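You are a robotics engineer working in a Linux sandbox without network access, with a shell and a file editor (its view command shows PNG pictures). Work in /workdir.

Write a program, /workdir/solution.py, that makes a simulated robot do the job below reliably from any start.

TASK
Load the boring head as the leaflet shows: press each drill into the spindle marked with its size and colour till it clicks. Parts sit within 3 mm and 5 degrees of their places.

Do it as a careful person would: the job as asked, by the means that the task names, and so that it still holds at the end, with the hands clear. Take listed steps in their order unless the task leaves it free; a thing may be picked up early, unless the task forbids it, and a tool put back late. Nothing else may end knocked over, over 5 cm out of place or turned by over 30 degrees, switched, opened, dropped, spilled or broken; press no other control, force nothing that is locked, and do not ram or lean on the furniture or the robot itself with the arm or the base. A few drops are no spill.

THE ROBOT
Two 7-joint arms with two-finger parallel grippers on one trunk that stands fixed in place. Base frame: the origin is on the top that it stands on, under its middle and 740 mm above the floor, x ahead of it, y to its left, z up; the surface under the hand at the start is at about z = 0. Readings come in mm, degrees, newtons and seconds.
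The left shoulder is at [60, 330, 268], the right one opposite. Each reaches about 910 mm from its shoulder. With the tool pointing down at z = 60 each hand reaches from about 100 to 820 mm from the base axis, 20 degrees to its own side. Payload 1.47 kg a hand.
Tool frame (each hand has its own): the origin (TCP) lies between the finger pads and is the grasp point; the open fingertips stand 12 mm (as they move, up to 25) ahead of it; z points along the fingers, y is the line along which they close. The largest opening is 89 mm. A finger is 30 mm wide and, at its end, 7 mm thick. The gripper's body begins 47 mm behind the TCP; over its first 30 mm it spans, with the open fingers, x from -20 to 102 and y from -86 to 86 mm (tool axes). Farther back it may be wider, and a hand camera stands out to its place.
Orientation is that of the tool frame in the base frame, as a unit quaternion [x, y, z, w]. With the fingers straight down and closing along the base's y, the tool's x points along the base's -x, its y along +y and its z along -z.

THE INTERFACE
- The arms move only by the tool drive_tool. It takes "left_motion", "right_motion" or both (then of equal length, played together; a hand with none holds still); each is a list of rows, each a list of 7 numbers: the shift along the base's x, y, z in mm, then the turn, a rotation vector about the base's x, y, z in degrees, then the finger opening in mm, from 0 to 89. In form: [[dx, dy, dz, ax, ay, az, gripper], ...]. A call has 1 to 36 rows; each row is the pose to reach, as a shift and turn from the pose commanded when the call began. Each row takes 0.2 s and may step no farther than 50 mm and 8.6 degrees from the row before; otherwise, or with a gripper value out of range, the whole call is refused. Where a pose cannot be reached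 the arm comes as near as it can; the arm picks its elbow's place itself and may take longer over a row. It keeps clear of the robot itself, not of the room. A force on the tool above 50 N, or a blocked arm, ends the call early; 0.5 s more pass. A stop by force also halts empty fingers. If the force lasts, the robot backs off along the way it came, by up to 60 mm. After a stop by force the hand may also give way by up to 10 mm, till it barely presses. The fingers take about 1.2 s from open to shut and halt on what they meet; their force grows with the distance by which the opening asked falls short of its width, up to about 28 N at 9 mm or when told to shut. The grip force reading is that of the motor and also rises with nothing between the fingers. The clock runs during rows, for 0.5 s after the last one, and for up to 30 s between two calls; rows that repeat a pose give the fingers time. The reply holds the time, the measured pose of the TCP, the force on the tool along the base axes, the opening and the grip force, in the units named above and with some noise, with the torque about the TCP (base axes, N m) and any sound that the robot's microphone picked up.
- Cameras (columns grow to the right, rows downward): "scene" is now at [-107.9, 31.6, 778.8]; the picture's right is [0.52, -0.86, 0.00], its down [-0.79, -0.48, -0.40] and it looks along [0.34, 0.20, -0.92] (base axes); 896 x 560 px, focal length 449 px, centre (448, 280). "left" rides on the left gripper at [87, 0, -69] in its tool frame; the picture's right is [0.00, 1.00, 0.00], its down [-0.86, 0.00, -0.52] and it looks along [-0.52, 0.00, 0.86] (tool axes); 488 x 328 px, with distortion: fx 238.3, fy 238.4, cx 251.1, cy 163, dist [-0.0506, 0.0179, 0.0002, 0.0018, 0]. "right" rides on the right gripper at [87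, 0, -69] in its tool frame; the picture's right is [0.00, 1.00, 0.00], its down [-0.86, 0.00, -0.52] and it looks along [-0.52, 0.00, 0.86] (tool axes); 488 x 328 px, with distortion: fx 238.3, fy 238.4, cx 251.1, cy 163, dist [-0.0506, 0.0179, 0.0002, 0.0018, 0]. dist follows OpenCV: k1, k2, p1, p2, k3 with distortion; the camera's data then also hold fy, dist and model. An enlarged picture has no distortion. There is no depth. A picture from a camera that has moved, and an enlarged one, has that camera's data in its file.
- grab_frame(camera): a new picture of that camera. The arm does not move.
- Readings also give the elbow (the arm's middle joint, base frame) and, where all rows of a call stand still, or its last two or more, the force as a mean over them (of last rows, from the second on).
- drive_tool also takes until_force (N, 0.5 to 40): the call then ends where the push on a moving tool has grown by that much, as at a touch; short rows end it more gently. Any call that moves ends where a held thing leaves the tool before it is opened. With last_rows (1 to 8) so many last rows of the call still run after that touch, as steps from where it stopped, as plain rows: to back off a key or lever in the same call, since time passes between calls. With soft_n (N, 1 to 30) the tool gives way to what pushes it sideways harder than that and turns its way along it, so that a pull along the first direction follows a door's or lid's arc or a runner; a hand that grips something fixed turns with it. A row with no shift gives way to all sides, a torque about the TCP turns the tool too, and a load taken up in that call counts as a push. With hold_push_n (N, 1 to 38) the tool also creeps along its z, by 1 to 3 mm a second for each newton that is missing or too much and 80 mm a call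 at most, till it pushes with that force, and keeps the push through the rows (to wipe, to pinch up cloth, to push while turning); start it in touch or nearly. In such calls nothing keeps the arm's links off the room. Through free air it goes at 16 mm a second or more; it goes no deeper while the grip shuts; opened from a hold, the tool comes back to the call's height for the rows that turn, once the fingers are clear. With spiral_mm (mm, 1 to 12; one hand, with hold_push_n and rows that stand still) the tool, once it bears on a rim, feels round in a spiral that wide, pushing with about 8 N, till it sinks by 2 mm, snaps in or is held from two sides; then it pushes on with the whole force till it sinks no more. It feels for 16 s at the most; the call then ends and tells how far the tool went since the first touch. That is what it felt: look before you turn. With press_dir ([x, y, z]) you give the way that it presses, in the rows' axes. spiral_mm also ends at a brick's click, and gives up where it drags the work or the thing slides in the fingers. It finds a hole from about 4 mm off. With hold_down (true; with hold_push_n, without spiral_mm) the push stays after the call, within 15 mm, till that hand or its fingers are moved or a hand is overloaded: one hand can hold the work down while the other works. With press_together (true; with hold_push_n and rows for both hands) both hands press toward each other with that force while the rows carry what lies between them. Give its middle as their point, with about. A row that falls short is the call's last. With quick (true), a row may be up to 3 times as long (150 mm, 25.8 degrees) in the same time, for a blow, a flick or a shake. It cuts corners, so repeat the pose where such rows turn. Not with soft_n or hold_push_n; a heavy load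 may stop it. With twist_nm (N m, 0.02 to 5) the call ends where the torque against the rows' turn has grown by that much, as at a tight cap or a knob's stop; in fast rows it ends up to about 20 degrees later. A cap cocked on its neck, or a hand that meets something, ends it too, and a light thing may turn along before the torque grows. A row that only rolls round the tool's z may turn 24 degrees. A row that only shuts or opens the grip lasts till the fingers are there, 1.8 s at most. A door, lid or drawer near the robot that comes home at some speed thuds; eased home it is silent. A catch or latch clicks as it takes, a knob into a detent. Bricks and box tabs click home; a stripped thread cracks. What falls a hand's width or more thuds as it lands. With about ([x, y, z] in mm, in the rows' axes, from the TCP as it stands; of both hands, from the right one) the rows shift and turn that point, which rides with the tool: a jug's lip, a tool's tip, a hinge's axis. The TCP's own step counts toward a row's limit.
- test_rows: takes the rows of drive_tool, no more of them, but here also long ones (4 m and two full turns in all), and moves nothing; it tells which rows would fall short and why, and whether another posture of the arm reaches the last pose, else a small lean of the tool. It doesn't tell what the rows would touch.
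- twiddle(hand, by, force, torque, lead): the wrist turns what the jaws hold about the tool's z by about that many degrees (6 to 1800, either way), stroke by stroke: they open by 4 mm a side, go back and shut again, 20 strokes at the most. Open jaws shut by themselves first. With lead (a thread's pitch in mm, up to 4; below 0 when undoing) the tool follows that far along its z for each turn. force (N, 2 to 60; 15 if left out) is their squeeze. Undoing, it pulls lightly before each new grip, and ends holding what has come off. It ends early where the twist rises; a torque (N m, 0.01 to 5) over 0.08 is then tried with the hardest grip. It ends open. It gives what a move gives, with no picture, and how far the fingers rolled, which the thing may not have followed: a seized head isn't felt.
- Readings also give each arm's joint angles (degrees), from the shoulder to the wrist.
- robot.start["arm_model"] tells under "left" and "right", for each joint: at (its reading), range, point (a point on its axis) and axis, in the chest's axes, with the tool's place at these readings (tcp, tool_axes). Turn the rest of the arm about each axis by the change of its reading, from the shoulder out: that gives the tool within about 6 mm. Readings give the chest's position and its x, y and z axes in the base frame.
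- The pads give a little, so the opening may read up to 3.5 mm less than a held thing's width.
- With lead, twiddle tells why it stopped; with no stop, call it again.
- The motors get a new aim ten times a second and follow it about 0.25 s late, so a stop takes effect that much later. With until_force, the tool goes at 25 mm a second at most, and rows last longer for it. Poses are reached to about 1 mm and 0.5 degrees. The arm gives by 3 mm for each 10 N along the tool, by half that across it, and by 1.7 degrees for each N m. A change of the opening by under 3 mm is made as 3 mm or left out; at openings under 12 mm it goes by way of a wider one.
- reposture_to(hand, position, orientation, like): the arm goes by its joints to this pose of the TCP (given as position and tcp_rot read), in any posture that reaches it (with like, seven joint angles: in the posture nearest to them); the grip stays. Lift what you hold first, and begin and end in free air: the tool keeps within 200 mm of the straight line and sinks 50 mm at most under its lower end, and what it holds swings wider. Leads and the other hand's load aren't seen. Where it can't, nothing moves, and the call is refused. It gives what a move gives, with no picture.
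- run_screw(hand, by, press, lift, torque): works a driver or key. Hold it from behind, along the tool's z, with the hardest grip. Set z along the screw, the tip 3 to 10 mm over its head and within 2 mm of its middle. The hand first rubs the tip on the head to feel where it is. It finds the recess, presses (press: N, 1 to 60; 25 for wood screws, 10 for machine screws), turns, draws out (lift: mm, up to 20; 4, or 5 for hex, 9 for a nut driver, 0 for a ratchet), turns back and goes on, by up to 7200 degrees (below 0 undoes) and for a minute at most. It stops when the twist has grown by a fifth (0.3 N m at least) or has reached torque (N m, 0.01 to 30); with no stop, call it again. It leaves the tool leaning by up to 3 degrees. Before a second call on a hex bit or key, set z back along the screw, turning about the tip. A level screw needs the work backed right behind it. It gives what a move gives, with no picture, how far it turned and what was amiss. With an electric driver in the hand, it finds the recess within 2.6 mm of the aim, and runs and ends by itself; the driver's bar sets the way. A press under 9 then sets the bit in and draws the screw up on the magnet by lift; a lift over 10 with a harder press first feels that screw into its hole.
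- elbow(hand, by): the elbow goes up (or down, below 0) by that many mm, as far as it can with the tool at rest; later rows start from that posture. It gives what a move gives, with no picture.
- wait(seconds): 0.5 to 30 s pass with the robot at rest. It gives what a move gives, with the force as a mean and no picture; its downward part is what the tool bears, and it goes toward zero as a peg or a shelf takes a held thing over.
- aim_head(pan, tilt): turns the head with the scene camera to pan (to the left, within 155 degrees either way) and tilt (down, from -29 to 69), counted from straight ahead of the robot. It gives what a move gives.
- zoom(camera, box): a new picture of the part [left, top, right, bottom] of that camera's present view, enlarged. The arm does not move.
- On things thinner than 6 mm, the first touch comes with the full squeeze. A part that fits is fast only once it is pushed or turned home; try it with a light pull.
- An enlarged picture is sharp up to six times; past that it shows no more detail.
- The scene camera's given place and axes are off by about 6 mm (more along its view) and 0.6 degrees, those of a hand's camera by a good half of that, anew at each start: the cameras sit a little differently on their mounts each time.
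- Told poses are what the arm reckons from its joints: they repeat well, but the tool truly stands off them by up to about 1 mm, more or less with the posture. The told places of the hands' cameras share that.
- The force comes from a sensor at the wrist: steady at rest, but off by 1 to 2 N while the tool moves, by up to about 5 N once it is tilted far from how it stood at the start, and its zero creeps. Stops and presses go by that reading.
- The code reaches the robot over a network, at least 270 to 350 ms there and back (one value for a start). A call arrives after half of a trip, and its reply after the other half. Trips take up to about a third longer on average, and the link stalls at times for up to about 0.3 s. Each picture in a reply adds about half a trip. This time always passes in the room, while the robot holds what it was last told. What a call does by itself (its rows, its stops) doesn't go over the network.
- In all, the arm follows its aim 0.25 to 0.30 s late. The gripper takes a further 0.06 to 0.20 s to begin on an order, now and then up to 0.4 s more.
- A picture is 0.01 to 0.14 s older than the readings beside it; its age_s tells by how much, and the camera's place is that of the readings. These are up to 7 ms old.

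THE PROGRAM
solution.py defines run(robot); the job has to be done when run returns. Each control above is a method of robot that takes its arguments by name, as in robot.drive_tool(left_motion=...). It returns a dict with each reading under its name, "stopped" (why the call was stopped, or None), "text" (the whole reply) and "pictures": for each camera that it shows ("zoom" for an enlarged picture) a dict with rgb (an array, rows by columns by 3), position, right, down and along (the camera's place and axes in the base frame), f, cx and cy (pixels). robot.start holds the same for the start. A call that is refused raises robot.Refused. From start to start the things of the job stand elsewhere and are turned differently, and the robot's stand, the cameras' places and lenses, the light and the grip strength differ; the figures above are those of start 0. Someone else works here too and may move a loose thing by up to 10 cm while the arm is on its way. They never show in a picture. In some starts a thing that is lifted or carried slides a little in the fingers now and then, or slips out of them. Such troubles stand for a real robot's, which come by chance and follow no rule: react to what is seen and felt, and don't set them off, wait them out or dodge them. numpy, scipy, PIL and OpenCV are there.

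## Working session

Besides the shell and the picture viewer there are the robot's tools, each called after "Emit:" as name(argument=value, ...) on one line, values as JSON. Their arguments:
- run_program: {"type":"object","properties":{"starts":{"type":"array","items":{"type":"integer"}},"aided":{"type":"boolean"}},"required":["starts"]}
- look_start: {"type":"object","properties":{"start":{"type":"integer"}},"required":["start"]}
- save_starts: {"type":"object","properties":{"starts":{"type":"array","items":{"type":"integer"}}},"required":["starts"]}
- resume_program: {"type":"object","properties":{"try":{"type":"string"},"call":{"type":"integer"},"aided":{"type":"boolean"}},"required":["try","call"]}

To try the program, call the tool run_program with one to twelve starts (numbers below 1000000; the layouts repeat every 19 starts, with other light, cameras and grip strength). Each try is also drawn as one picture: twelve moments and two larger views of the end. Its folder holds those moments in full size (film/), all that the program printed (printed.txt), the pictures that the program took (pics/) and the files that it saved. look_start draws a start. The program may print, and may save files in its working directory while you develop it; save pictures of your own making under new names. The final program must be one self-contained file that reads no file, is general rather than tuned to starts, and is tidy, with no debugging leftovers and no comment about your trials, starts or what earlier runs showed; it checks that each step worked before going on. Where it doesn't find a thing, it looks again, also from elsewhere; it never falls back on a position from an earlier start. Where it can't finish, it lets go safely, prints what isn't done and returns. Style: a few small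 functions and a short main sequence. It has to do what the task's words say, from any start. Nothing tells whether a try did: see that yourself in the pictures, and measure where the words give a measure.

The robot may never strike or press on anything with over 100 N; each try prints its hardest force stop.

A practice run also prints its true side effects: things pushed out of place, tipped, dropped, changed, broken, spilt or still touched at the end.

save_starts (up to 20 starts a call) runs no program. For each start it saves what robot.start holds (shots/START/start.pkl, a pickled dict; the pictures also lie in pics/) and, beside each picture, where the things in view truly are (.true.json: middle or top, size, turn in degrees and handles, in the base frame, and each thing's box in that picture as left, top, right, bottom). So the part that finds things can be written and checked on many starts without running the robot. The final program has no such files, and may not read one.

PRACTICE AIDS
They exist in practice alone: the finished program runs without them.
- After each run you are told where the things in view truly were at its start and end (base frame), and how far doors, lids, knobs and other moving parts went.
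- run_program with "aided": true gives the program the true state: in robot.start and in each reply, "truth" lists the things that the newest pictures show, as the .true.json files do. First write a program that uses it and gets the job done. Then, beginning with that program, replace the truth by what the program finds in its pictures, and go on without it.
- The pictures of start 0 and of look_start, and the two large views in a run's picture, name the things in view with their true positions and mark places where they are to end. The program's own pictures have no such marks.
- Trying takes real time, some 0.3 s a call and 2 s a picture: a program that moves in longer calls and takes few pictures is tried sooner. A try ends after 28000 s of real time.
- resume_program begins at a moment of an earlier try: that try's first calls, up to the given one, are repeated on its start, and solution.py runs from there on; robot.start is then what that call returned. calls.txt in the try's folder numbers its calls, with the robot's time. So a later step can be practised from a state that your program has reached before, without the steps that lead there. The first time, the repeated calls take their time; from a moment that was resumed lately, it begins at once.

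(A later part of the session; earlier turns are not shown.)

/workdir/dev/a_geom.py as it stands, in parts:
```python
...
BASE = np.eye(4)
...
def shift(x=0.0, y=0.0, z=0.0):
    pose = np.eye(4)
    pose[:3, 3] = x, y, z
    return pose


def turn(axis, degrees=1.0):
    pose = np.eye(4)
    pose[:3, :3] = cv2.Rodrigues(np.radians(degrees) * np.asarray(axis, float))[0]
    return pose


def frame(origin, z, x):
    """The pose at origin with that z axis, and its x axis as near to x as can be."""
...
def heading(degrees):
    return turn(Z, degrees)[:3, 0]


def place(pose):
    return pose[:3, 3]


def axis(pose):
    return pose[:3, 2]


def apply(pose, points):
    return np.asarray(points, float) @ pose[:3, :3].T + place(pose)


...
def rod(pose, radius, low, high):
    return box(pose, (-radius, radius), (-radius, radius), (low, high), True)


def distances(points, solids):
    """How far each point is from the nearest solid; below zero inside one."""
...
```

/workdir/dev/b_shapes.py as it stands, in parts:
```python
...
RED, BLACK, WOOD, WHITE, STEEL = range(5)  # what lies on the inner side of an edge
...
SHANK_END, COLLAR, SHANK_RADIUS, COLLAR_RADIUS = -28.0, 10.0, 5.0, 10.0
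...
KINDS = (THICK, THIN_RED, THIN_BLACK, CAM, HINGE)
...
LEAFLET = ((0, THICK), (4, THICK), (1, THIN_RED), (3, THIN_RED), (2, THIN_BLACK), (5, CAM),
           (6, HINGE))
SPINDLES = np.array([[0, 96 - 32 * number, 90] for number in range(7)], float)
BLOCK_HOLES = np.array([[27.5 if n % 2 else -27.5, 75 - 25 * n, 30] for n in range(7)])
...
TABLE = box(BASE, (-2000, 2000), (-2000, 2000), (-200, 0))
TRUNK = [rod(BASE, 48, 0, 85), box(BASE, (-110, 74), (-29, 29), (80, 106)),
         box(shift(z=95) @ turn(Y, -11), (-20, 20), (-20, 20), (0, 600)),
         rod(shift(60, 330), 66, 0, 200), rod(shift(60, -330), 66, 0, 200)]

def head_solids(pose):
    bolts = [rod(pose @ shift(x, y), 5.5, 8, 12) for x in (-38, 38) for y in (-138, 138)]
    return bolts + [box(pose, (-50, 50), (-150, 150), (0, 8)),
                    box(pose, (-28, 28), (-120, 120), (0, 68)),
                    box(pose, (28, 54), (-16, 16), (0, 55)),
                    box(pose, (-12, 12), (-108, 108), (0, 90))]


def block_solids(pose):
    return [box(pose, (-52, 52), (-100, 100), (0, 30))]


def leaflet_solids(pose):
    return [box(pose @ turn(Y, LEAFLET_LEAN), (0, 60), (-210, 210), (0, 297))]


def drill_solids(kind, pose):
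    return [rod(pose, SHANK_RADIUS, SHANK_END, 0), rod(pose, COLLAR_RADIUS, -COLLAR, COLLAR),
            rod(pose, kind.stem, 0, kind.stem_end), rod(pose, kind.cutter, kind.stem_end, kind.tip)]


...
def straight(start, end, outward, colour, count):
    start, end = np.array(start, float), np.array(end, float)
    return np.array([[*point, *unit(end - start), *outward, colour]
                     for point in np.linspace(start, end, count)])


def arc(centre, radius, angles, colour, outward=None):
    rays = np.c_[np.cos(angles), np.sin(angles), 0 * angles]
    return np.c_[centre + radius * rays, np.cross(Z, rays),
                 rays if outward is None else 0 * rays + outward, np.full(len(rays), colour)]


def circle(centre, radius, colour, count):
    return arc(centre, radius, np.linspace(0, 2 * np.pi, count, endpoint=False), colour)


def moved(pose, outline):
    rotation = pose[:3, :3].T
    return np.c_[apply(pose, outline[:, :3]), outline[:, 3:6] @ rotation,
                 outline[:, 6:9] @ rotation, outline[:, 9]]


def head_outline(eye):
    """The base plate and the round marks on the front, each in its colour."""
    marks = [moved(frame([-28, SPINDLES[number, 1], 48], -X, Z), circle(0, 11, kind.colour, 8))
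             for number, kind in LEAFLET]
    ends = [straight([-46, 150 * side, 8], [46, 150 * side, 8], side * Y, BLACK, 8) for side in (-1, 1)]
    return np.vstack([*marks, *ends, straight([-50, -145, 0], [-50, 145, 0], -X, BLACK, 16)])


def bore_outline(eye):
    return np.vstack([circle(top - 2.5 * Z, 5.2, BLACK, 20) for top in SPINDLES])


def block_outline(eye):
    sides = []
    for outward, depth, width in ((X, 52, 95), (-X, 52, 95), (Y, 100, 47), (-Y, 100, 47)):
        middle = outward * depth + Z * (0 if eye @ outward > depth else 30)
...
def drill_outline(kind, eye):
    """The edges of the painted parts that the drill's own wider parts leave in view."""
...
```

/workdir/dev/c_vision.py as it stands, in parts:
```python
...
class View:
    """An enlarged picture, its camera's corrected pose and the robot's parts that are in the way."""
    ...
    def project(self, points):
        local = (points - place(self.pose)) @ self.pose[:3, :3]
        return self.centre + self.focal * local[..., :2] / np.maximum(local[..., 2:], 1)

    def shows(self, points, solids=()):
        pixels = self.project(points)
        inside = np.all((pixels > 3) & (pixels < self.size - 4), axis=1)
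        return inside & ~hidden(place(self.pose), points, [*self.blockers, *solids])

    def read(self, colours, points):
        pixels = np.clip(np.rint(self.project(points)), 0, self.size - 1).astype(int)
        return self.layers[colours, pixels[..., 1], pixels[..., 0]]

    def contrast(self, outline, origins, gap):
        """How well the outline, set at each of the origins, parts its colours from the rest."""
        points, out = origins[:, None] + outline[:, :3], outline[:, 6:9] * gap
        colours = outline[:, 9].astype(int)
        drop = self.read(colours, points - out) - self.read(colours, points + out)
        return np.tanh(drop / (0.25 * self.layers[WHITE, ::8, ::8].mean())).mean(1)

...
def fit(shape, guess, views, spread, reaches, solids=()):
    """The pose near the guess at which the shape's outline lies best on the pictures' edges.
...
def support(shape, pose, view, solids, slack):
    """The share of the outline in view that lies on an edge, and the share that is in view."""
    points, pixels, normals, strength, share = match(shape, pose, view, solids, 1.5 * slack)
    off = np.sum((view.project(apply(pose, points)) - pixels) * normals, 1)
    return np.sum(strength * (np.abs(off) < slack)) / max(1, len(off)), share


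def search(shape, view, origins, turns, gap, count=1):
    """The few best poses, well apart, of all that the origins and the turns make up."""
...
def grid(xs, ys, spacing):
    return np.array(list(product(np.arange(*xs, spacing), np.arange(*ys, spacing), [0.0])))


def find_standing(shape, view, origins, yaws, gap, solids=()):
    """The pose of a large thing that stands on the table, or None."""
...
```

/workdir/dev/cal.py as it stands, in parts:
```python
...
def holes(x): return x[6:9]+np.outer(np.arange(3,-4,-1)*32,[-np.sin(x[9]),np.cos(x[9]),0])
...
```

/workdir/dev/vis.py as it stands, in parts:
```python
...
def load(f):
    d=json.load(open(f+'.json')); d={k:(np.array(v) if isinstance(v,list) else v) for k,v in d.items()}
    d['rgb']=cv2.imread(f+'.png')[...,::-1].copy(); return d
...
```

View /workdir/dev/s.png

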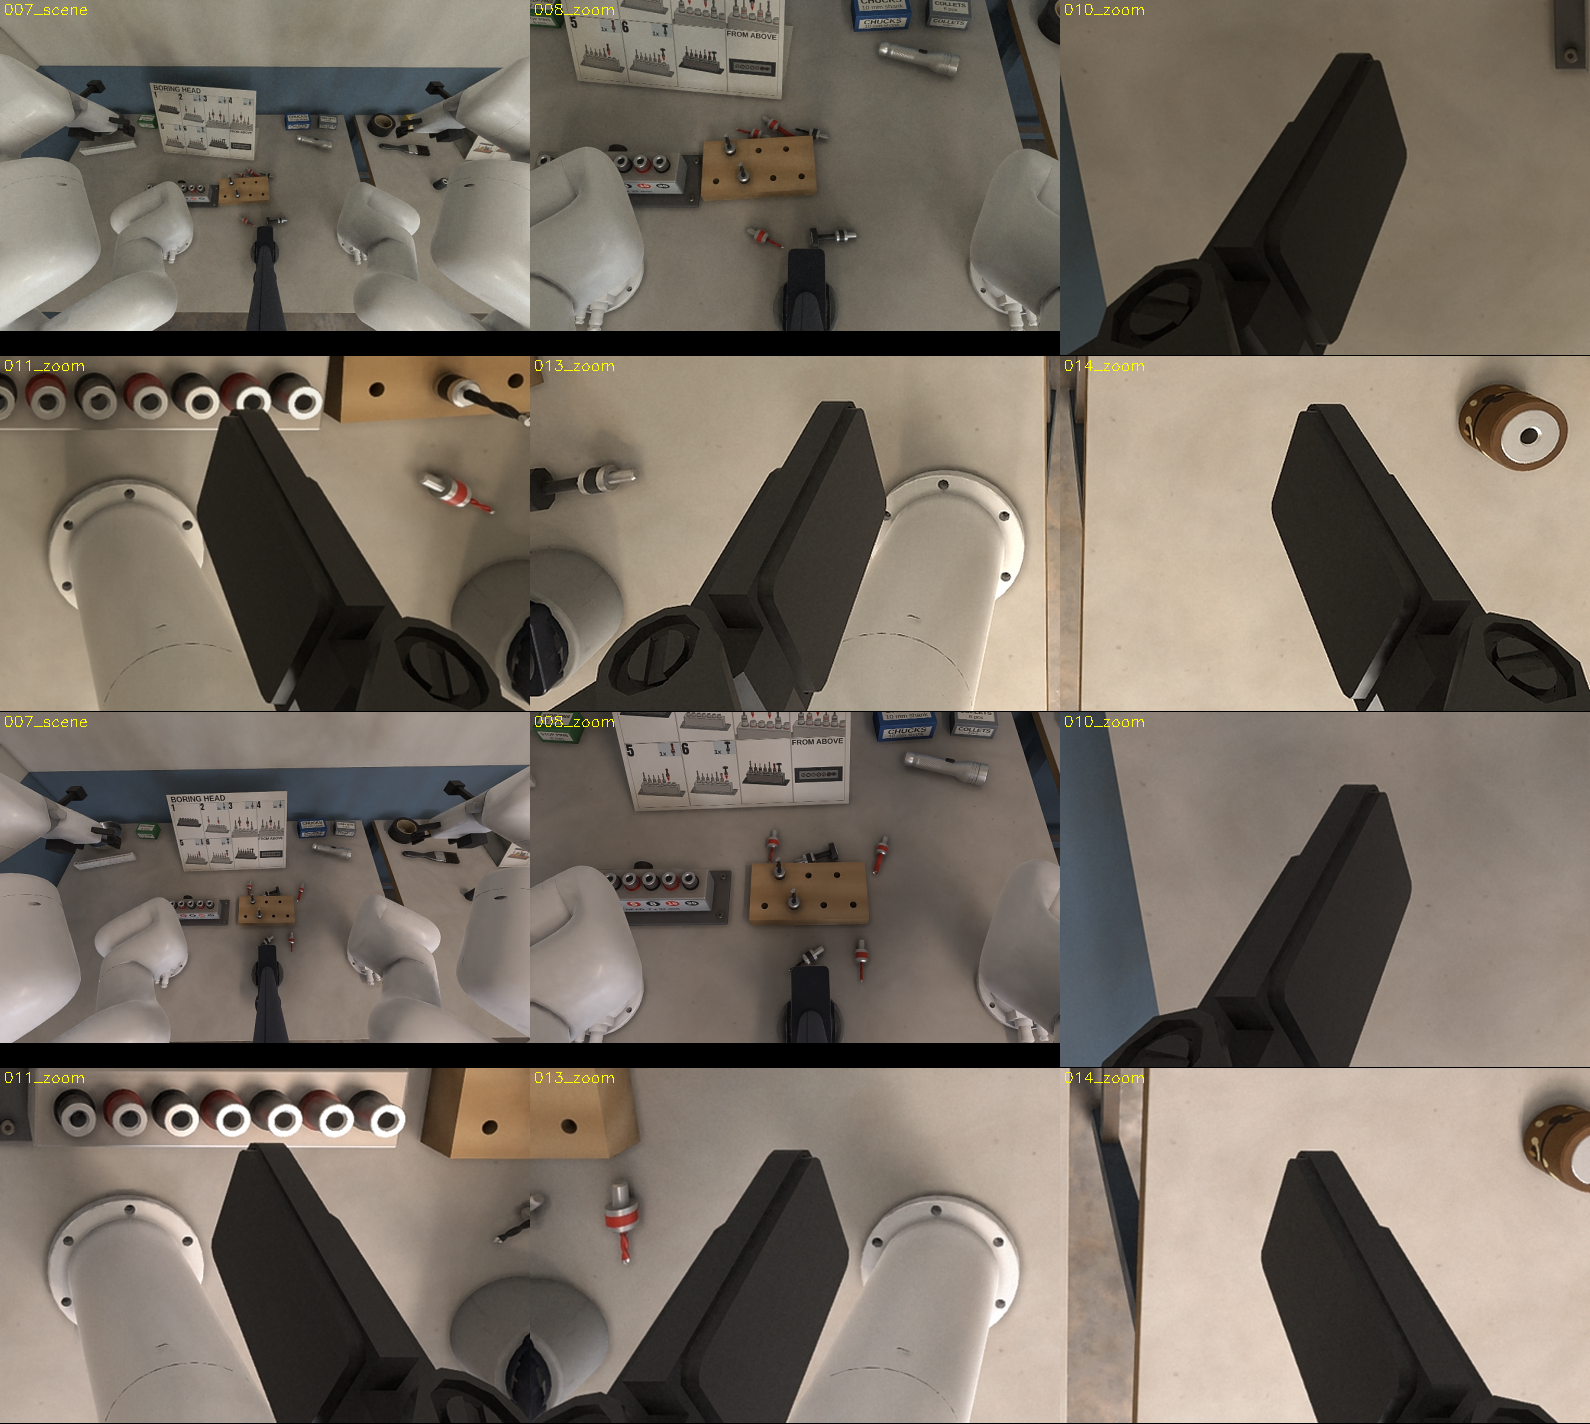

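```bash
cd /workdir/dev; python3 - <<'E'
s=open('b_shapes.py').read()
i=s.index('def head_outline'); j=s.index('def bore_outline')
s=s[:i]+'''def head_outline(eye):
    """The base plate, and each spindle's ring and mark in the colour of its drill."""
    parts = [straight([-46, 150 * side, 8], [46, 150 * side, 8], side * Y, BLACK, 10) for side in (-1, 1)]
    side = np.sign(eye[0])
    parts.append(straight([50 * side, -145, 2], [50 * side, 145, 2], side * X, BLACK, 16))
    for number, kind in LEAFLET:
        y = SPINDLES[number, 1]
        near = np.arctan2(eye[1] - y, eye[0]) + np.linspace(-1.3, 1.3, 5)
        parts.append(arc([0, y, 69], 13, near, kind.colour))
        if eye[0] < -0.3 * eye[2]:
            parts.append(moved(frame([-28.5, y, 48], -X, Z), circle(0, 11, kind.colour, 4)))
    return np.vstack(parts)


'''+s[j:]
s=s.replace("rod(shift(60, 330), 66, 0, 200), rod(shift(60, -330), 66, 0, 200)]","rod(shift(60, 330), 64, 0, 300), rod(shift(60, -330), 64, 0, 300)]")
open('b_shapes.py','w').write(s)
E
cat >> c_vision.py <<'E'
@dataclass(eq=False)
class Drill:
    kind: Kind
    pose: np.ndarray

    @property
    def upright(self):
        return axis(self.pose)[2] > 0.9

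    def solids(self):
        return drill_solids(self.kind, self.pose)

    def outline(self, eye):
        return drill_outline(self.kind, eye)

    def spine(self):
        return apply(self.pose, np.outer(np.linspace(SHANK_END, self.kind.tip, 12), Z))

    def likeness(self, views, solids, slack):
        """From 0 to 1: how well the views bear out that the drill is there."""
        found, shown = np.array([support(self.outline, self.pose, view, solids, slack) for view in views]).T
        return found @ shown / max(shown.sum(), 0.6 * len(views))


def drill_guesses(view, spots, holes, solids):
    """Rough places of drills that lie at some of the spots or stand in the holes."""
    spots = np.vstack([spots + (level + 10.5) * Z for level in (0, 8, 30, 68)])
    spots = spots[np.abs(distances(spots, [TABLE, *solids]) - 9) < 5]
    spots = spots[view.shows(spots + COLLAR_RADIUS * Z, solids)]
    bands = {colour: spots[view.contrast(circle(9 * Z, 4.5, colour, 8), spots, 3) > 0.25]
             for colour in (RED, BLACK)}
    bores = (holes[:, None] + grid((-4.5, 5), (-4.5, 5), 1.5) + COLLAR * Z).reshape(-1, 3)
    for kind in KINDS:
        lying = [frame([0, 0, 0], heading(yaw), Z) @ turn(Y, kind.resting_pitch) for yaw in range(0, 360, 8)]
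        for origins, turns in ((bands[kind.colour], lying), (bores[view.shows(bores)], [BASE])):
            if len(origins):
                poses = search(Drill(kind, BASE).outline, view, origins, turns, 2, count=6)
                yield from (Drill(kind, pose) for pose in poses)


def find_drills(views, spots, holes, solids, slack):
    """The drills that the views agree on, the surest first. slack: how far edges may be off."""
    rated = []
    for view in views:
        for drill in drill_guesses(view, spots, holes, solids):
            spread = [3, 3, 1, 0.3, 0.3, 0] if drill.upright else [2, 3, 3, 5, 2, 0]
            drill.pose = fit(drill.outline, drill.pose, [view], spread, (3, 2), solids)
            if drill.likeness([view], solids, 1.5) > 0.5:
                drill.pose = fit(drill.outline, drill.pose, views, spread, (4, 2, 1.2 * slack), solids)
                rated.append((drill.likeness(views, solids, slack), drill))
    drills = []
    for likeness, drill in sorted(rated, key=lambda pair: -pair[0]):
        taken = [solid for other in drills for solid in other.solids()]
        drill.score = likeness
        if likeness > 0.4 and distances(drill.spine()[1:-1], [TABLE, *taken]).min() > 0:
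            drills.append(drill)
    return drills


E
cat > mk.sh <<'E'
#!/bin/bash
cd /workdir/dev; cat [a-f]_*.py > lib.py
E
chmod +x mk.sh; ./mk.sh
cat > tu.py <<'E'
from lib import *
import pickle,glob,json,time,sys
np.set_printoptions(precision=2,suppress=True,linewidth=170)
def draw(im,v,shape,pose,col,k=1):
    for u in v.project(moved(pose,shape(apply(inv(pose),place(v.pose))))[:,:3]):
        cv2.circle(im,tuple(int(round(((a+.5)*k-.5)*8)) for a in np.clip(u,-999,3000)),8,col,-1,cv2.LINE_AA,3)
def yaw(T,c=0): return round(np.degrees(np.arctan2(T[1,c],T[0,c])),1)
def sheet(ims,cols,f='s.png'):
    h=max(i.shape[0] for i in ims); w=max(i.shape[1] for i in ims)
    ims=[np.pad(i,((0,h-i.shape[0]),(0,w-i.shape[1]),(0,0))) for i in ims]
    while len(ims)%cols: ims.append(ims[0]*0)
    cv2.imwrite(f,np.vstack([np.hstack(ims[i:i+cols]) for i in range(0,len(ims),cols)])[...,::-1])
E
cat > t1.py <<'E'
from tu import *
ims=[]
for f in sorted(glob.glob('../runs/010_*/d.pkl')):
    d=pickle.load(open(f,'rb')); t=time.time()
    v0=View(d['scene'],BASE,TRUNK); v=View(d['z'][0],BASE,TRUNK); im=d['z'][0]['rgb'].copy()
    lf=find_standing(leaflet_outline,v0,grid((250,700),(-350,500),12),range(-45,46,3),12); t1=time.time()-t
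    hd=find_standing(head_outline,v,grid((100,500),(-200,500),5),range(-30,31,3),3.5); t2=time.time()-t
    bl=find_standing(block_outline,v,grid((50,500),(-400,400),8),range(-90,90,6),8); t3=time.time()-t
    print(f,[(place(p),yaw(p),support(s,p,w,[],3)) if p is not None else None for p,s,w in ((lf,leaflet_outline,v0),(hd,head_outline,v),(bl,block_outline,v))])
    sol=leaflet_solids(lf)+block_solids(bl)+(head_solids(hd) if hd is not None else [])
    ds=find_drills([v],grid((-30,600),(-480,480),3),apply(bl,BLOCK_HOLES),sol,1.2)
    print(np.array([t1,t2,t3,time.time()-t]),[(x.kind.name[:9],round(float(x.score),2)) for x in ds])
    for p,s in ((lf,leaflet_outline),(hd,head_outline),(bl,block_outline)):
        if p is not None: draw(im,v,s,p,(0,255,255))
    for x in ds: draw(im,v,x.outline,x.pose,(0,255,0) if x.score>.6 else (255,0,255))
    ims.append(im[60:520,50:850])
sheet(ims,2)
E
python3 t1.py | sed 's/np.float64//g; s/array//g'
```

```text
../runs/010_start19/d.pkl [(([424.3 , 130.73,   5.49]), (-4.1), (np.float32(0.7595234), (1.0))), (([225.33, 281.41,  -3.4 ]), (-0.2), (np.float32(0.7237241), (0.8080808080808081))), (([230.44, -16.04,  -3.12]), (0.7), (np.float32(0.8604946), (1.0)))]
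[ 0.99  4.67  7.69 14.1 ] [('red 15 mm', 0.99), ('red 5 mm ', 0.99), ('black 35 ', 0.96), ('red 5 mm ', 0.96), ('black 5 m', 0.95), ('black 8 m', 0.79), ('black 8 m', 0.78), ('black 5 m', 0.72), ('black 5 m', 0.64), ('black 35 ', 0.59), ('black 35 ', 0.51)]
../runs/010_start20/d.pkl [(([465.18, 114.42,  10.18]), (2.0), (np.float32(0.78053814), (1.0))), (([228.13, 185.11,  -0.03]), (0.2), (np.float32(0.88206905), (1.0))), (([ 254.49, -119.39,   -1.07]), (14.5), (np.float32(0.8732893), (1.0)))]
[ 0.94  4.52  7.85 13.23] [('black 35 ', 1.0), ('red 5 mm ', 0.98), ('red 5 mm ', 0.96), ('red 15 mm', 0.95), ('red 5 mm ', 0.9), ('black 5 m', 0.89), ('black 8 m', 0.82), ('black 8 m', 0.8), ('black 5 m', 0.65), ('black 5 m', 0.63), ('black 8 m', 0.62), ('black 8 m', 0.58), ('black 35 ', 0.55)]
../runs/010_start21/d.pkl [(([360.85, 247.83,  21.06]), (-10.4), (np.float32(0.817306), (1.0))), (([226.71, 293.1 ,   8.79]), (-0.2), (np.float32(0.7290097), (0.797979797979798))), (([227.16,   4.36,   6.76]), (-0.1), (np.float32(0.847551), (1.0)))]
[ 0.85  5.15  8.22 12.36] [('black 35 ', 1.0), ('red 15 mm', 0.99), ('red 5 mm ', 0.99), ('black 5 m', 0.99), ('red 5 mm ', 0.99), ('red 5 mm ', 0.85), ('black 5 m', 0.81), ('black 8 m', 0.81), ('black 8 m', 0.76), ('black 5 m', 0.7), ('black 5 m', 0.65), ('red 15 mm', 0.58), ('black 5 m', 0.58), ('red 15 mm', 0.55), ('black 35 ', 0.51), ('black 35 ', 0.48)]
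../runs/010_start26/d.pkl [(([407.4 , 125.78,   3.77]), (2.6), (np.float32(0.84139335), (1.0))), (([209.14, 283.86,  -0.38]), (0.7), (np.float32(0.81250566), (0.7272727272727273))), (([213.69,  -4.88,  -0.49]), (0.9), (np.float32(0.86261934), (1.0)))]
[ 0.63  4.21  7.91 14.45] [('red 5 mm ', 0.99), ('red 15 mm', 0.97), ('red 5 mm ', 0.97), ('black 35 ', 0.94), ('black 8 m', 0.8), ('black 35 ', 0.77), ('black 8 m', 0.77), ('black 8 m', 0.67), ('black 5 m', 0.58), ('black 8 m', 0.58), ('black 5 m', 0.56)]
../runs/010_start32/d.pkl [(([390.96,  29.74,   7.34]), (3.4), (np.float32(0.80575544), (1.0))), (([166.94, 146.1 ,  -1.83]), (0.3), (np.float32(0.9023882), (0.9494949494949495))), (([ 170.28, -144.66,   -3.08]), (0.4), (np.float32(0.79427856), (1.0)))]
[ 0.85  4.88  8.66 15.98] [('red 5 mm ', 1.0), ('red 15 mm', 1.0), ('black 35 ', 0.99), ('black 5 m', 0.99), ('red 5 mm ', 0.8), ('black 8 m', 0.79), ('black 8 m', 0.78), ('black 8 m', 0.62), ('red 15 mm', 0.6), ('black 8 m', 0.56), ('black 35 ', 0.48)]
../runs/010_start34/d.pkl [(([420.65, 257.32,  -5.08]), (-7.5), (np.float32(0.70251644), (1.0))), (([225.79, 338.26, -14.07]), (0.1), (np.float32(0.65678805), (0.6464646464646465))), (([247.16,  85.48, -16.6 ]), (3.6), (np.float32(0.8697955), (1.0)))]
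[ 0.67  4.46  7.69 13.03] [('red 5 mm ', 1.0), ('black 5 m', 0.99), ('red 5 mm ', 0.97), ('red 15 mm', 0.97), ('black 5 m', 0.97), ('black 8 m', 0.88), ('black 8 m', 0.82), ('black 35 ', 0.74), ('black 8 m', 0.69), ('black 35 ', 0.69), ('black 8 m', 0.66), ('red 15 mm', 0.59), ('black 8 m', 0.57), ('black 8 m', 0.53)]
```

View /workdir/dev/s.png

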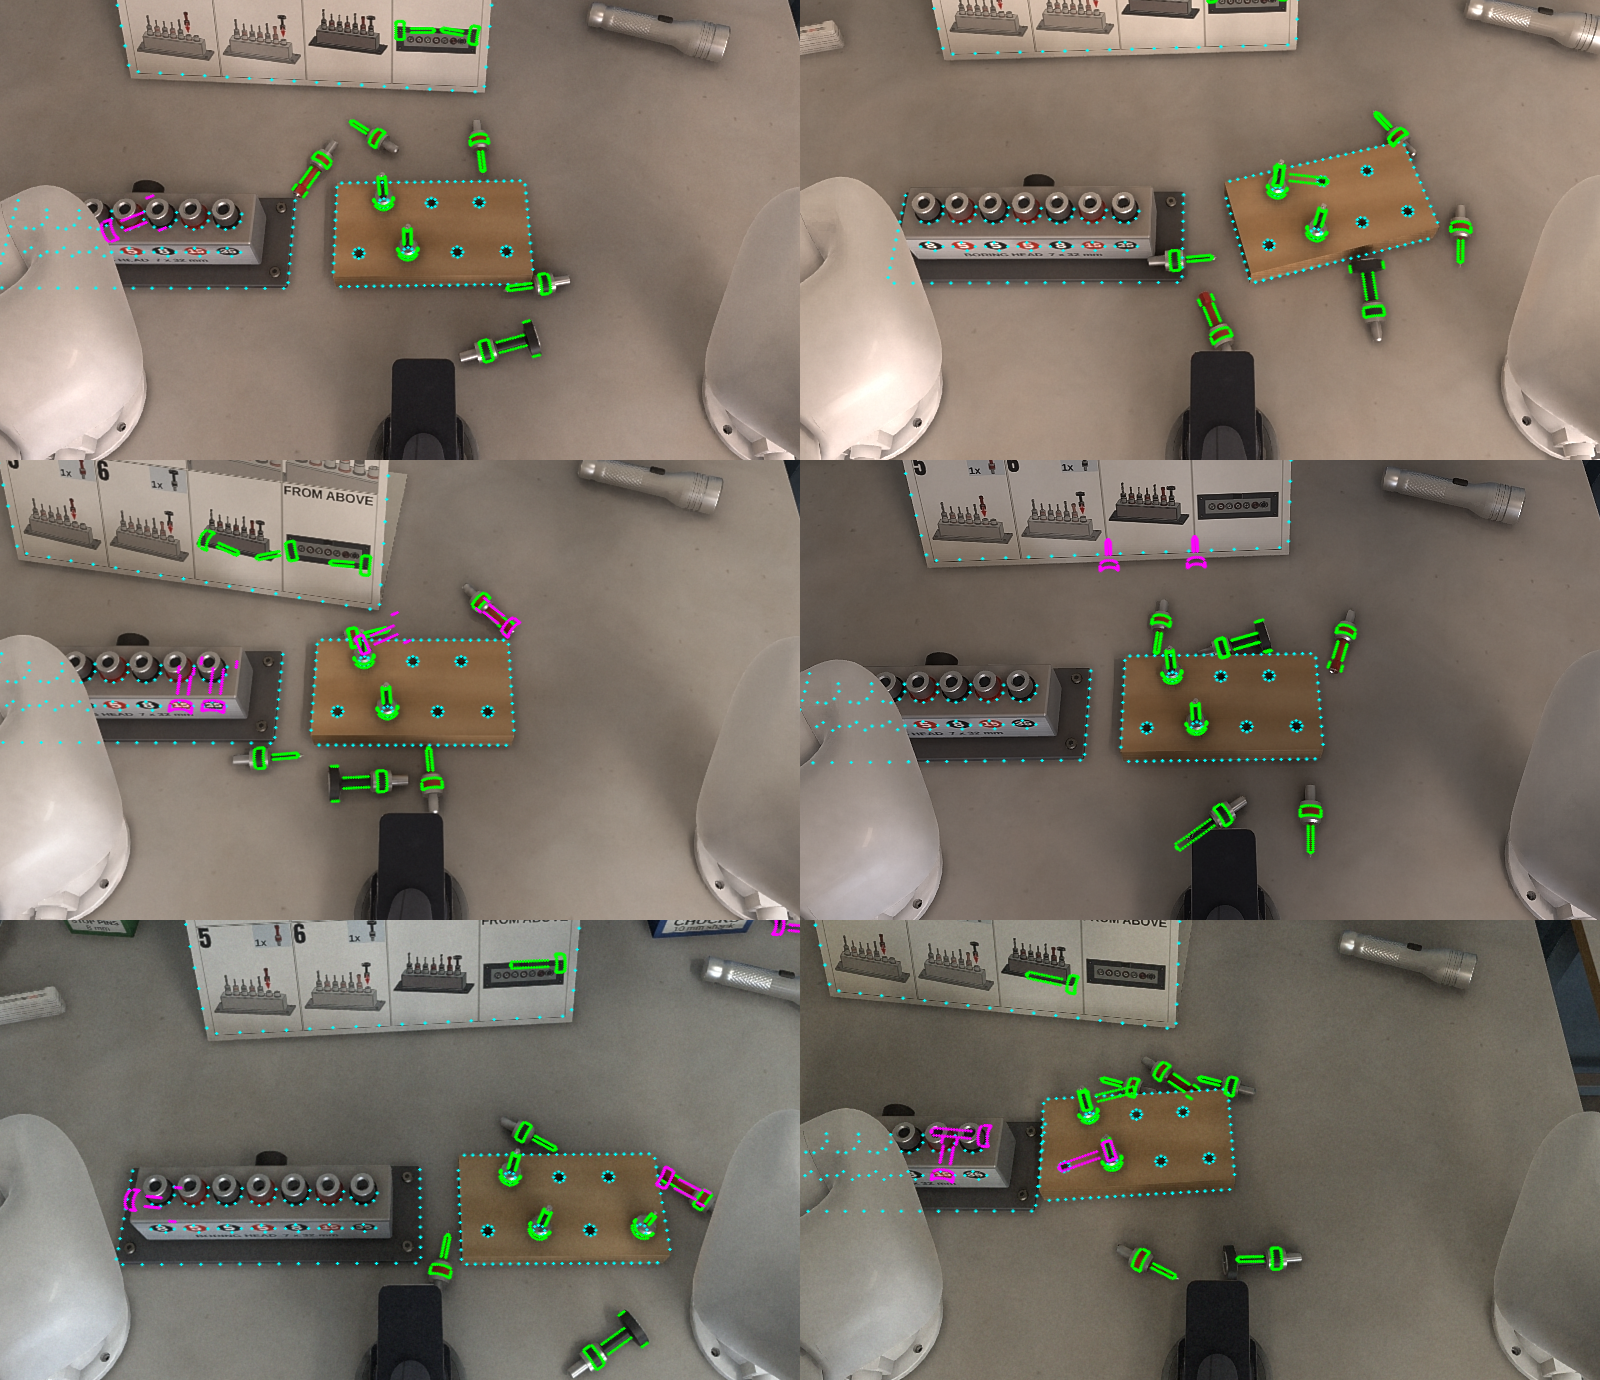

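```bash
cd /workdir/dev && ls -la && cat mk.sh && cat a_geom.py b_shapes.py
```

```text
total 10960
drwxr-xr-x 2 agent agent    4096 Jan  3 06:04 .
drwxr-xr-x 7 agent agent    4096 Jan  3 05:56 ..
-rw-r--r-- 1 agent agent    3957 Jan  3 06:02 a_geom.py
-rw-r--r-- 1 agent agent    7803 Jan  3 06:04 b_shapes.py
-rw-r--r-- 1 agent agent    4858 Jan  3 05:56 base.py
-rw-r--r-- 1 agent agent    9138 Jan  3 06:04 c_vision.py
-rw-r--r-- 1 agent agent    2558 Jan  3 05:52 cal.py
-rw-r--r-- 1 agent agent    9384 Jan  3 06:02 d_arm.py
-rw-r--r-- 1 agent agent     555 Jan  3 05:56 gr.py
-rw-r--r-- 1 agent agent   30282 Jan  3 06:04 lib.py
-rw-r--r-- 1 agent agent 2543893 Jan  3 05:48 m0.png
-rw-r--r-- 1 agent agent 2460151 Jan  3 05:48 m1.png
-rw-r--r-- 1 agent agent 2616873 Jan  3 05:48 m2.png
-rw-r--r-- 1 agent agent  416118 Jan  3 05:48 m3.png
-rwxr-xr-x 1 agent agent      53 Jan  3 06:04 mk.sh
-rw-r--r-- 1 agent agent    1045 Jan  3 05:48 mont.py
-rw-r--r-- 1 agent agent 3059233 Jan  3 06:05 s.png
-rw-r--r-- 1 agent agent     573 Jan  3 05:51 sheet.py
-rw-r--r-- 1 agent agent    1224 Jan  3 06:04 t1.py
-rw-r--r-- 1 agent agent     727 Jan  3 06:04 tu.py
-rw-r--r-- 1 agent agent    1786 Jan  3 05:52 vis.py
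#!/bin/bash
cd /workdir/dev; cat [a-f]_*.py > lib.py
"""Load the boring head: press each drill into its spindle, in the leaflet's order.

Things are found by fitting their outlines to the edges in pictures. A lying drill is
lifted by its shank with the right hand and handed to the left one, which takes it from
the tip's side and presses it home. Units are mm, degrees and newtons; a pose is a 4 x 4
matrix in the base frame.
"""
from collections import namedtuple
from dataclasses import dataclass
from functools import lru_cache
from itertools import product

import cv2
import numpy as np
from numpy.linalg import inv, norm
from scipy.ndimage import map_coordinates
from scipy.optimize import least_squares
from scipy.spatial.transform import Rotation

X, Y, Z = np.eye(3)
BASE = np.eye(4)


class Setback(Exception):
    """A step did not work; it may work after a new look."""


# ---------------------------------------------------------------- poses and solids

Solid = namedtuple("Solid", "pose half is_round")


def unit(vectors):
    return vectors / (norm(vectors, axis=-1, keepdims=True) + 1e-12)


def shift(x=0.0, y=0.0, z=0.0):
    pose = np.eye(4)
    pose[:3, 3] = x, y, z
    return pose


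def turn(axis, degrees=1.0):
    pose = np.eye(4)
    pose[:3, :3] = cv2.Rodrigues(np.radians(degrees) * np.asarray(axis, float))[0]
    return pose


def frame(origin, z, x):
    """The pose at origin with that z axis, and its x axis as near to x as can be."""
    z = unit(np.asarray(z, float))
    y = unit(np.cross(z, x))
    pose = shift(*origin)
    pose[:3, :3] = np.column_stack([np.cross(y, z), y, z])
    return pose


def heading(degrees):
    return turn(Z, degrees)[:3, 0]


def place(pose):
    return pose[:3, 3]


def axis(pose):
    return pose[:3, 2]


def apply(pose, points):
    return np.asarray(points, float) @ pose[:3, :3].T + place(pose)


def step_between(start, goal):
    """The shift and the rotation vector, in base axes, that lead from start to goal."""
    rotation = Rotation.from_matrix(goal[:3, :3] @ start[:3, :3].T)
    return np.r_[place(goal) - place(start), rotation.as_rotvec(degrees=True)]


def apart(a, b):
    return norm(place(a) - place(b))


def angle(a, b):
    return np.degrees(np.arccos(np.clip(unit(a) @ unit(b), -1, 1)))


def box(pose, xs, ys, zs, is_round=False):
    spans = np.array([xs, ys, zs], float)
    return Solid(pose @ shift(*spans.mean(1)), np.ptp(spans, axis=1) / 2, is_round)


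def rod(pose, radius, low, high):
    return box(pose, (-radius, radius), (-radius, radius), (low, high), True)


def distances(points, solids):
    """How far each point is from the nearest solid; below zero inside one."""
    nearest = np.full(len(points), 1000.0)
    for solid in solids:
        local = (points - place(solid.pose)) @ solid.pose[:3, :3]
        beyond = np.abs(local) - solid.half
        if solid.is_round:
            beyond = np.c_[np.hypot(local[:, 0], local[:, 1]) - solid.half[0], beyond[:, 2]]
        gap = norm(np.maximum(beyond, 0), axis=1) + np.minimum(beyond.max(1), 0)
        nearest = np.minimum(nearest, gap)
    return nearest


def hidden(eye, points, solids):
    """Which points have a solid between them and the eye."""
    covered = np.zeros(len(points), bool)
    for solid in solids:
        origin = apply(inv(solid.pose), eye)
        rays = (points - eye) @ solid.pose[:3, :3] + 1e-9
        walls = np.stack([(side * solid.half - origin) / rays for side in (-1, 1)])
        enter, leave = walls.min(0).max(1), walls.max(0).min(1)
        covered |= (enter < leave) & (enter > 0) & (enter < 1)
    return covered


def skin(solids, spacing):
    """Points all over the faces of the solids' boxes."""
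    points = []
    for solid in solids:
        ticks = [np.linspace(-1, 1, int(np.ceil(2 * half / spacing)) + 1) for half in solid.half]
        grid = np.array(list(product(*ticks)))
        points.append(apply(solid.pose, grid[np.abs(grid).max(1) == 1] * solid.half))
    return np.vstack(points)


# ---------------------------------------------------------------- the shapes of things

RED, BLACK, WOOD, WHITE, STEEL = range(5)  # what lies on the inner side of an edge

# A drill's frame has its origin in the middle of the collar and z toward the tip.
SHANK_END, COLLAR, SHANK_RADIUS, COLLAR_RADIUS = -28.0, 10.0, 5.0, 10.0
BAND = (-5.0, 4.0)
Kind = namedtuple("Kind", "name colour stem stem_end cutter tip resting_pitch")
THICK = Kind("black 8 mm drill", BLACK, 4.0, 53.0, 4.0, 57.0, 0)
THIN_RED = Kind("red 5 mm drill", RED, 2.5, 37.0, 2.5, 41.0, 0)
THIN_BLACK = Kind("black 5 mm drill", BLACK, 2.5, 37.0, 2.5, 41.0, 0)
CAM = Kind("red 15 mm borer", RED, 5.0, 36.0, 7.5, 47.0, -4)
HINGE = Kind("black 35 mm borer", BLACK, 5.0, 40.0, 17.5, 51.0, 8)
KINDS = (THICK, THIN_RED, THIN_BLACK, CAM, HINGE)

# The leaflet's steps: a spindle, counted from the left, and the drill that its mark asks for.
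LEAFLET = ((0, THICK), (4, THICK), (1, THIN_RED), (3, THIN_RED), (2, THIN_BLACK), (5, CAM),
           (6, HINGE))
SPINDLES = np.array([[0, 96 - 32 * number, 90] for number in range(7)], float)
BLOCK_HOLES = np.array([[27.5 if n % 2 else -27.5, 75 - 25 * n, 30] for n in range(7)])
LEAFLET_LEAN = 27

TABLE = box(BASE, (-2000, 2000), (-2000, 2000), (-200, 0))
TRUNK = [rod(BASE, 48, 0, 85), box(BASE, (-110, 74), (-29, 29), (80, 106)),
         box(shift(z=95) @ turn(Y, -11), (-20, 20), (-20, 20), (0, 600)),
         rod(shift(60, 330), 64, 0, 300), rod(shift(60, -330), 64, 0, 300)]


def head_solids(pose):
    bolts = [rod(pose @ shift(x, y), 5.5, 8, 12) for x in (-38, 38) for y in (-138, 138)]
    return bolts + [box(pose, (-50, 50), (-150, 150), (0, 8)),
                    box(pose, (-28, 28), (-120, 120), (0, 68)),
                    box(pose, (28, 54), (-16, 16), (0, 55)),
                    box(pose, (-12, 12), (-108, 108), (0, 90))]


def block_solids(pose):
    return [box(pose, (-52, 52), (-100, 100), (0, 30))]


def leaflet_solids(pose):
    return [box(pose @ turn(Y, LEAFLET_LEAN), (0, 60), (-210, 210), (0, 297))]


def drill_solids(kind, pose):
    return [rod(pose, SHANK_RADIUS, SHANK_END, 0), rod(pose, COLLAR_RADIUS, -COLLAR, COLLAR),
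            rod(pose, kind.stem, 0, kind.stem_end), rod(pose, kind.cutter, kind.stem_end, kind.tip)]


def fingertips(opening):
    """How far the fingertips stand ahead of the TCP; they swing on 55 mm links."""
    return np.sqrt(55 ** 2 - (opening / 2 - 9) ** 2) - 29.9


def finger_solids(pose, opening):
    tip, face = fingertips(opening), opening / 2
    parts = ((15.5, 0, 7, tip - 40, tip), (10, 7, 14.3, tip - 40, tip - 7),
             (15, 3, 30, tip - 53, tip - 37), (15, 3, 47, tip - 75, tip - 52))
    return [box(pose, (-width, width), (side * (face + inner), side * (face + outer)), zs)
            for side in (-1, 1) for width, inner, outer, *zs in parts]


def palm_solids(pose):
    """The gripper's body, its plug and its camera."""
    return [box(pose, (-24, 32), (-53, 53), (-80, -47)), box(pose, (-38, 38), (-55, 55), (-200, -80)),
            box(pose, (-56, -38), (-20, 20), (-122, -78)), box(pose, (38, 110), (-16, 16), (-125, -62))]


@lru_cache(None)
def hand_points(opening, spacing):
    return np.vstack([skin(finger_solids(BASE, opening), spacing), skin(palm_solids(BASE), 20)])


# An outline has one row for each point of an edge: its place, the edge's direction, the
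# direction out of the face that it bounds, and that face's colour.

def straight(start, end, outward, colour, count):
    start, end = np.array(start, float), np.array(end, float)
    return np.array([[*point, *unit(end - start), *outward, colour]
                     for point in np.linspace(start, end, count)])


def arc(centre, radius, angles, colour, outward=None):
    rays = np.c_[np.cos(angles), np.sin(angles), 0 * angles]
    return np.c_[centre + radius * rays, np.cross(Z, rays),
                 rays if outward is None else 0 * rays + outward, np.full(len(rays), colour)]


def circle(centre, radius, colour, count):
    return arc(centre, radius, np.linspace(0, 2 * np.pi, count, endpoint=False), colour)


def moved(pose, outline):
    rotation = pose[:3, :3].T
    return np.c_[apply(pose, outline[:, :3]), outline[:, 3:6] @ rotation,
                 outline[:, 6:9] @ rotation, outline[:, 9]]


def head_outline(eye):
    """The base plate, and each spindle's ring and mark in the colour of its drill."""
    parts = [straight([-46, 150 * side, 8], [46, 150 * side, 8], side * Y, BLACK, 10) for side in (-1, 1)]
    side = np.sign(eye[0])
    parts.append(straight([50 * side, -145, 2], [50 * side, 145, 2], side * X, BLACK, 16))
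    for number, kind in LEAFLET:
        y = SPINDLES[number, 1]
        near = np.arctan2(eye[1] - y, eye[0]) + np.linspace(-1.3, 1.3, 5)
        parts.append(arc([0, y, 69], 13, near, kind.colour))
        if eye[0] < -0.3 * eye[2]:
            parts.append(moved(frame([-28.5, y, 48], -X, Z), circle(0, 11, kind.colour, 4)))
    return np.vstack(parts)


def bore_outline(eye):
    return np.vstack([circle(top - 2.5 * Z, 5.2, BLACK, 20) for top in SPINDLES])


def block_outline(eye):
    sides = []
    for outward, depth, width in ((X, 52, 95), (-X, 52, 95), (Y, 100, 47), (-Y, 100, 47)):
        middle = outward * depth + Z * (0 if eye @ outward > depth else 30)
        across = np.cross(Z, outward) * width
        sides.append(straight(middle - across, middle + across, outward, WOOD, width // 4))
    return np.vstack(sides + [circle(hole, 5.5, BLACK, 8) for hole in BLOCK_HOLES])


def leaflet_outline(eye):
    sides = [straight([0, 210 * side, 8], [0, 210 * side, 290], side * Y, WHITE, 12) for side in (-1, 1)]
    ends = [straight([0, -200, z], [0, 200, z], way * Z, WHITE, 16) for z, way in ((0, -1), (297, 1))]
    return moved(turn(Y, LEAFLET_LEAN), np.vstack(sides + ends))


def flanks(eye, radius, low, high, colour, count):
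    """The two lines that bound a cylinder round the z axis, as seen from the eye."""
    facing = np.degrees(np.arctan2(eye[1], eye[0]))
    spread = np.degrees(np.arccos(min(1, radius / norm(eye[:2]))))
    return np.vstack([straight(out * radius + low * Z, out * radius + high * Z, out, colour, count)
                      for out in (heading(facing - spread), heading(facing + spread))])


def drill_outline(kind, eye):
    """The edges of the painted parts that the drill's own wider parts leave in view."""
    front = np.arctan2(eye[1], eye[0]) + np.linspace(-1.1, 1.1, 11)
    slant = eye[2] / (norm(eye[:2]) + 1)
    parts = [arc(BAND[0] * Z, COLLAR_RADIUS, front, kind.colour, -Z),
             arc(BAND[1] * Z, COLLAR_RADIUS, front, kind.colour, Z),
             flanks(eye, COLLAR_RADIUS, BAND[0] + 1.5, BAND[1] - 1.5, kind.colour, 5)]
    low = COLLAR + 2 + max(0, -slant) * np.sqrt(COLLAR_RADIUS ** 2 - kind.stem ** 2)
    high = kind.stem_end - 1.5 - max(0, slant) * np.sqrt(kind.cutter ** 2 - kind.stem ** 2)
    if kind.cutter == kind.stem:
        parts += [flanks(eye, kind.stem * 0.88, min(low, high), high, kind.colour, 14),
                  arc(kind.stem_end * Z, kind.stem * 0.7, front[3:8], kind.colour, Z)]
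    else:
        parts += [flanks(eye, kind.stem, low, max(low, high), kind.colour, 11),
                  flanks(eye, kind.cutter * 0.95, kind.stem_end + 2, kind.tip - 3, kind.colour, 4)]
    return np.vstack(parts)


def finger_outline(eye):
    """The wide open fingers as the hand's own camera sees them."""
    tip, face = fingertips(89), 44.4
    edges = [straight([-15, face, tip - 32], [-15, face, tip - 5], -X, BLACK, 16),
             straight([-12, face, tip - 1], [12, face, tip - 1], Z, BLACK, 16),
             straight([16, face + 7, tip - 32], [16, face + 7, tip - 5], Y, BLACK, 16)]
    return np.vstack([moved(np.diag([1, side, 1, 1]), np.vstack(edges)) for side in (-1, 1)])
```

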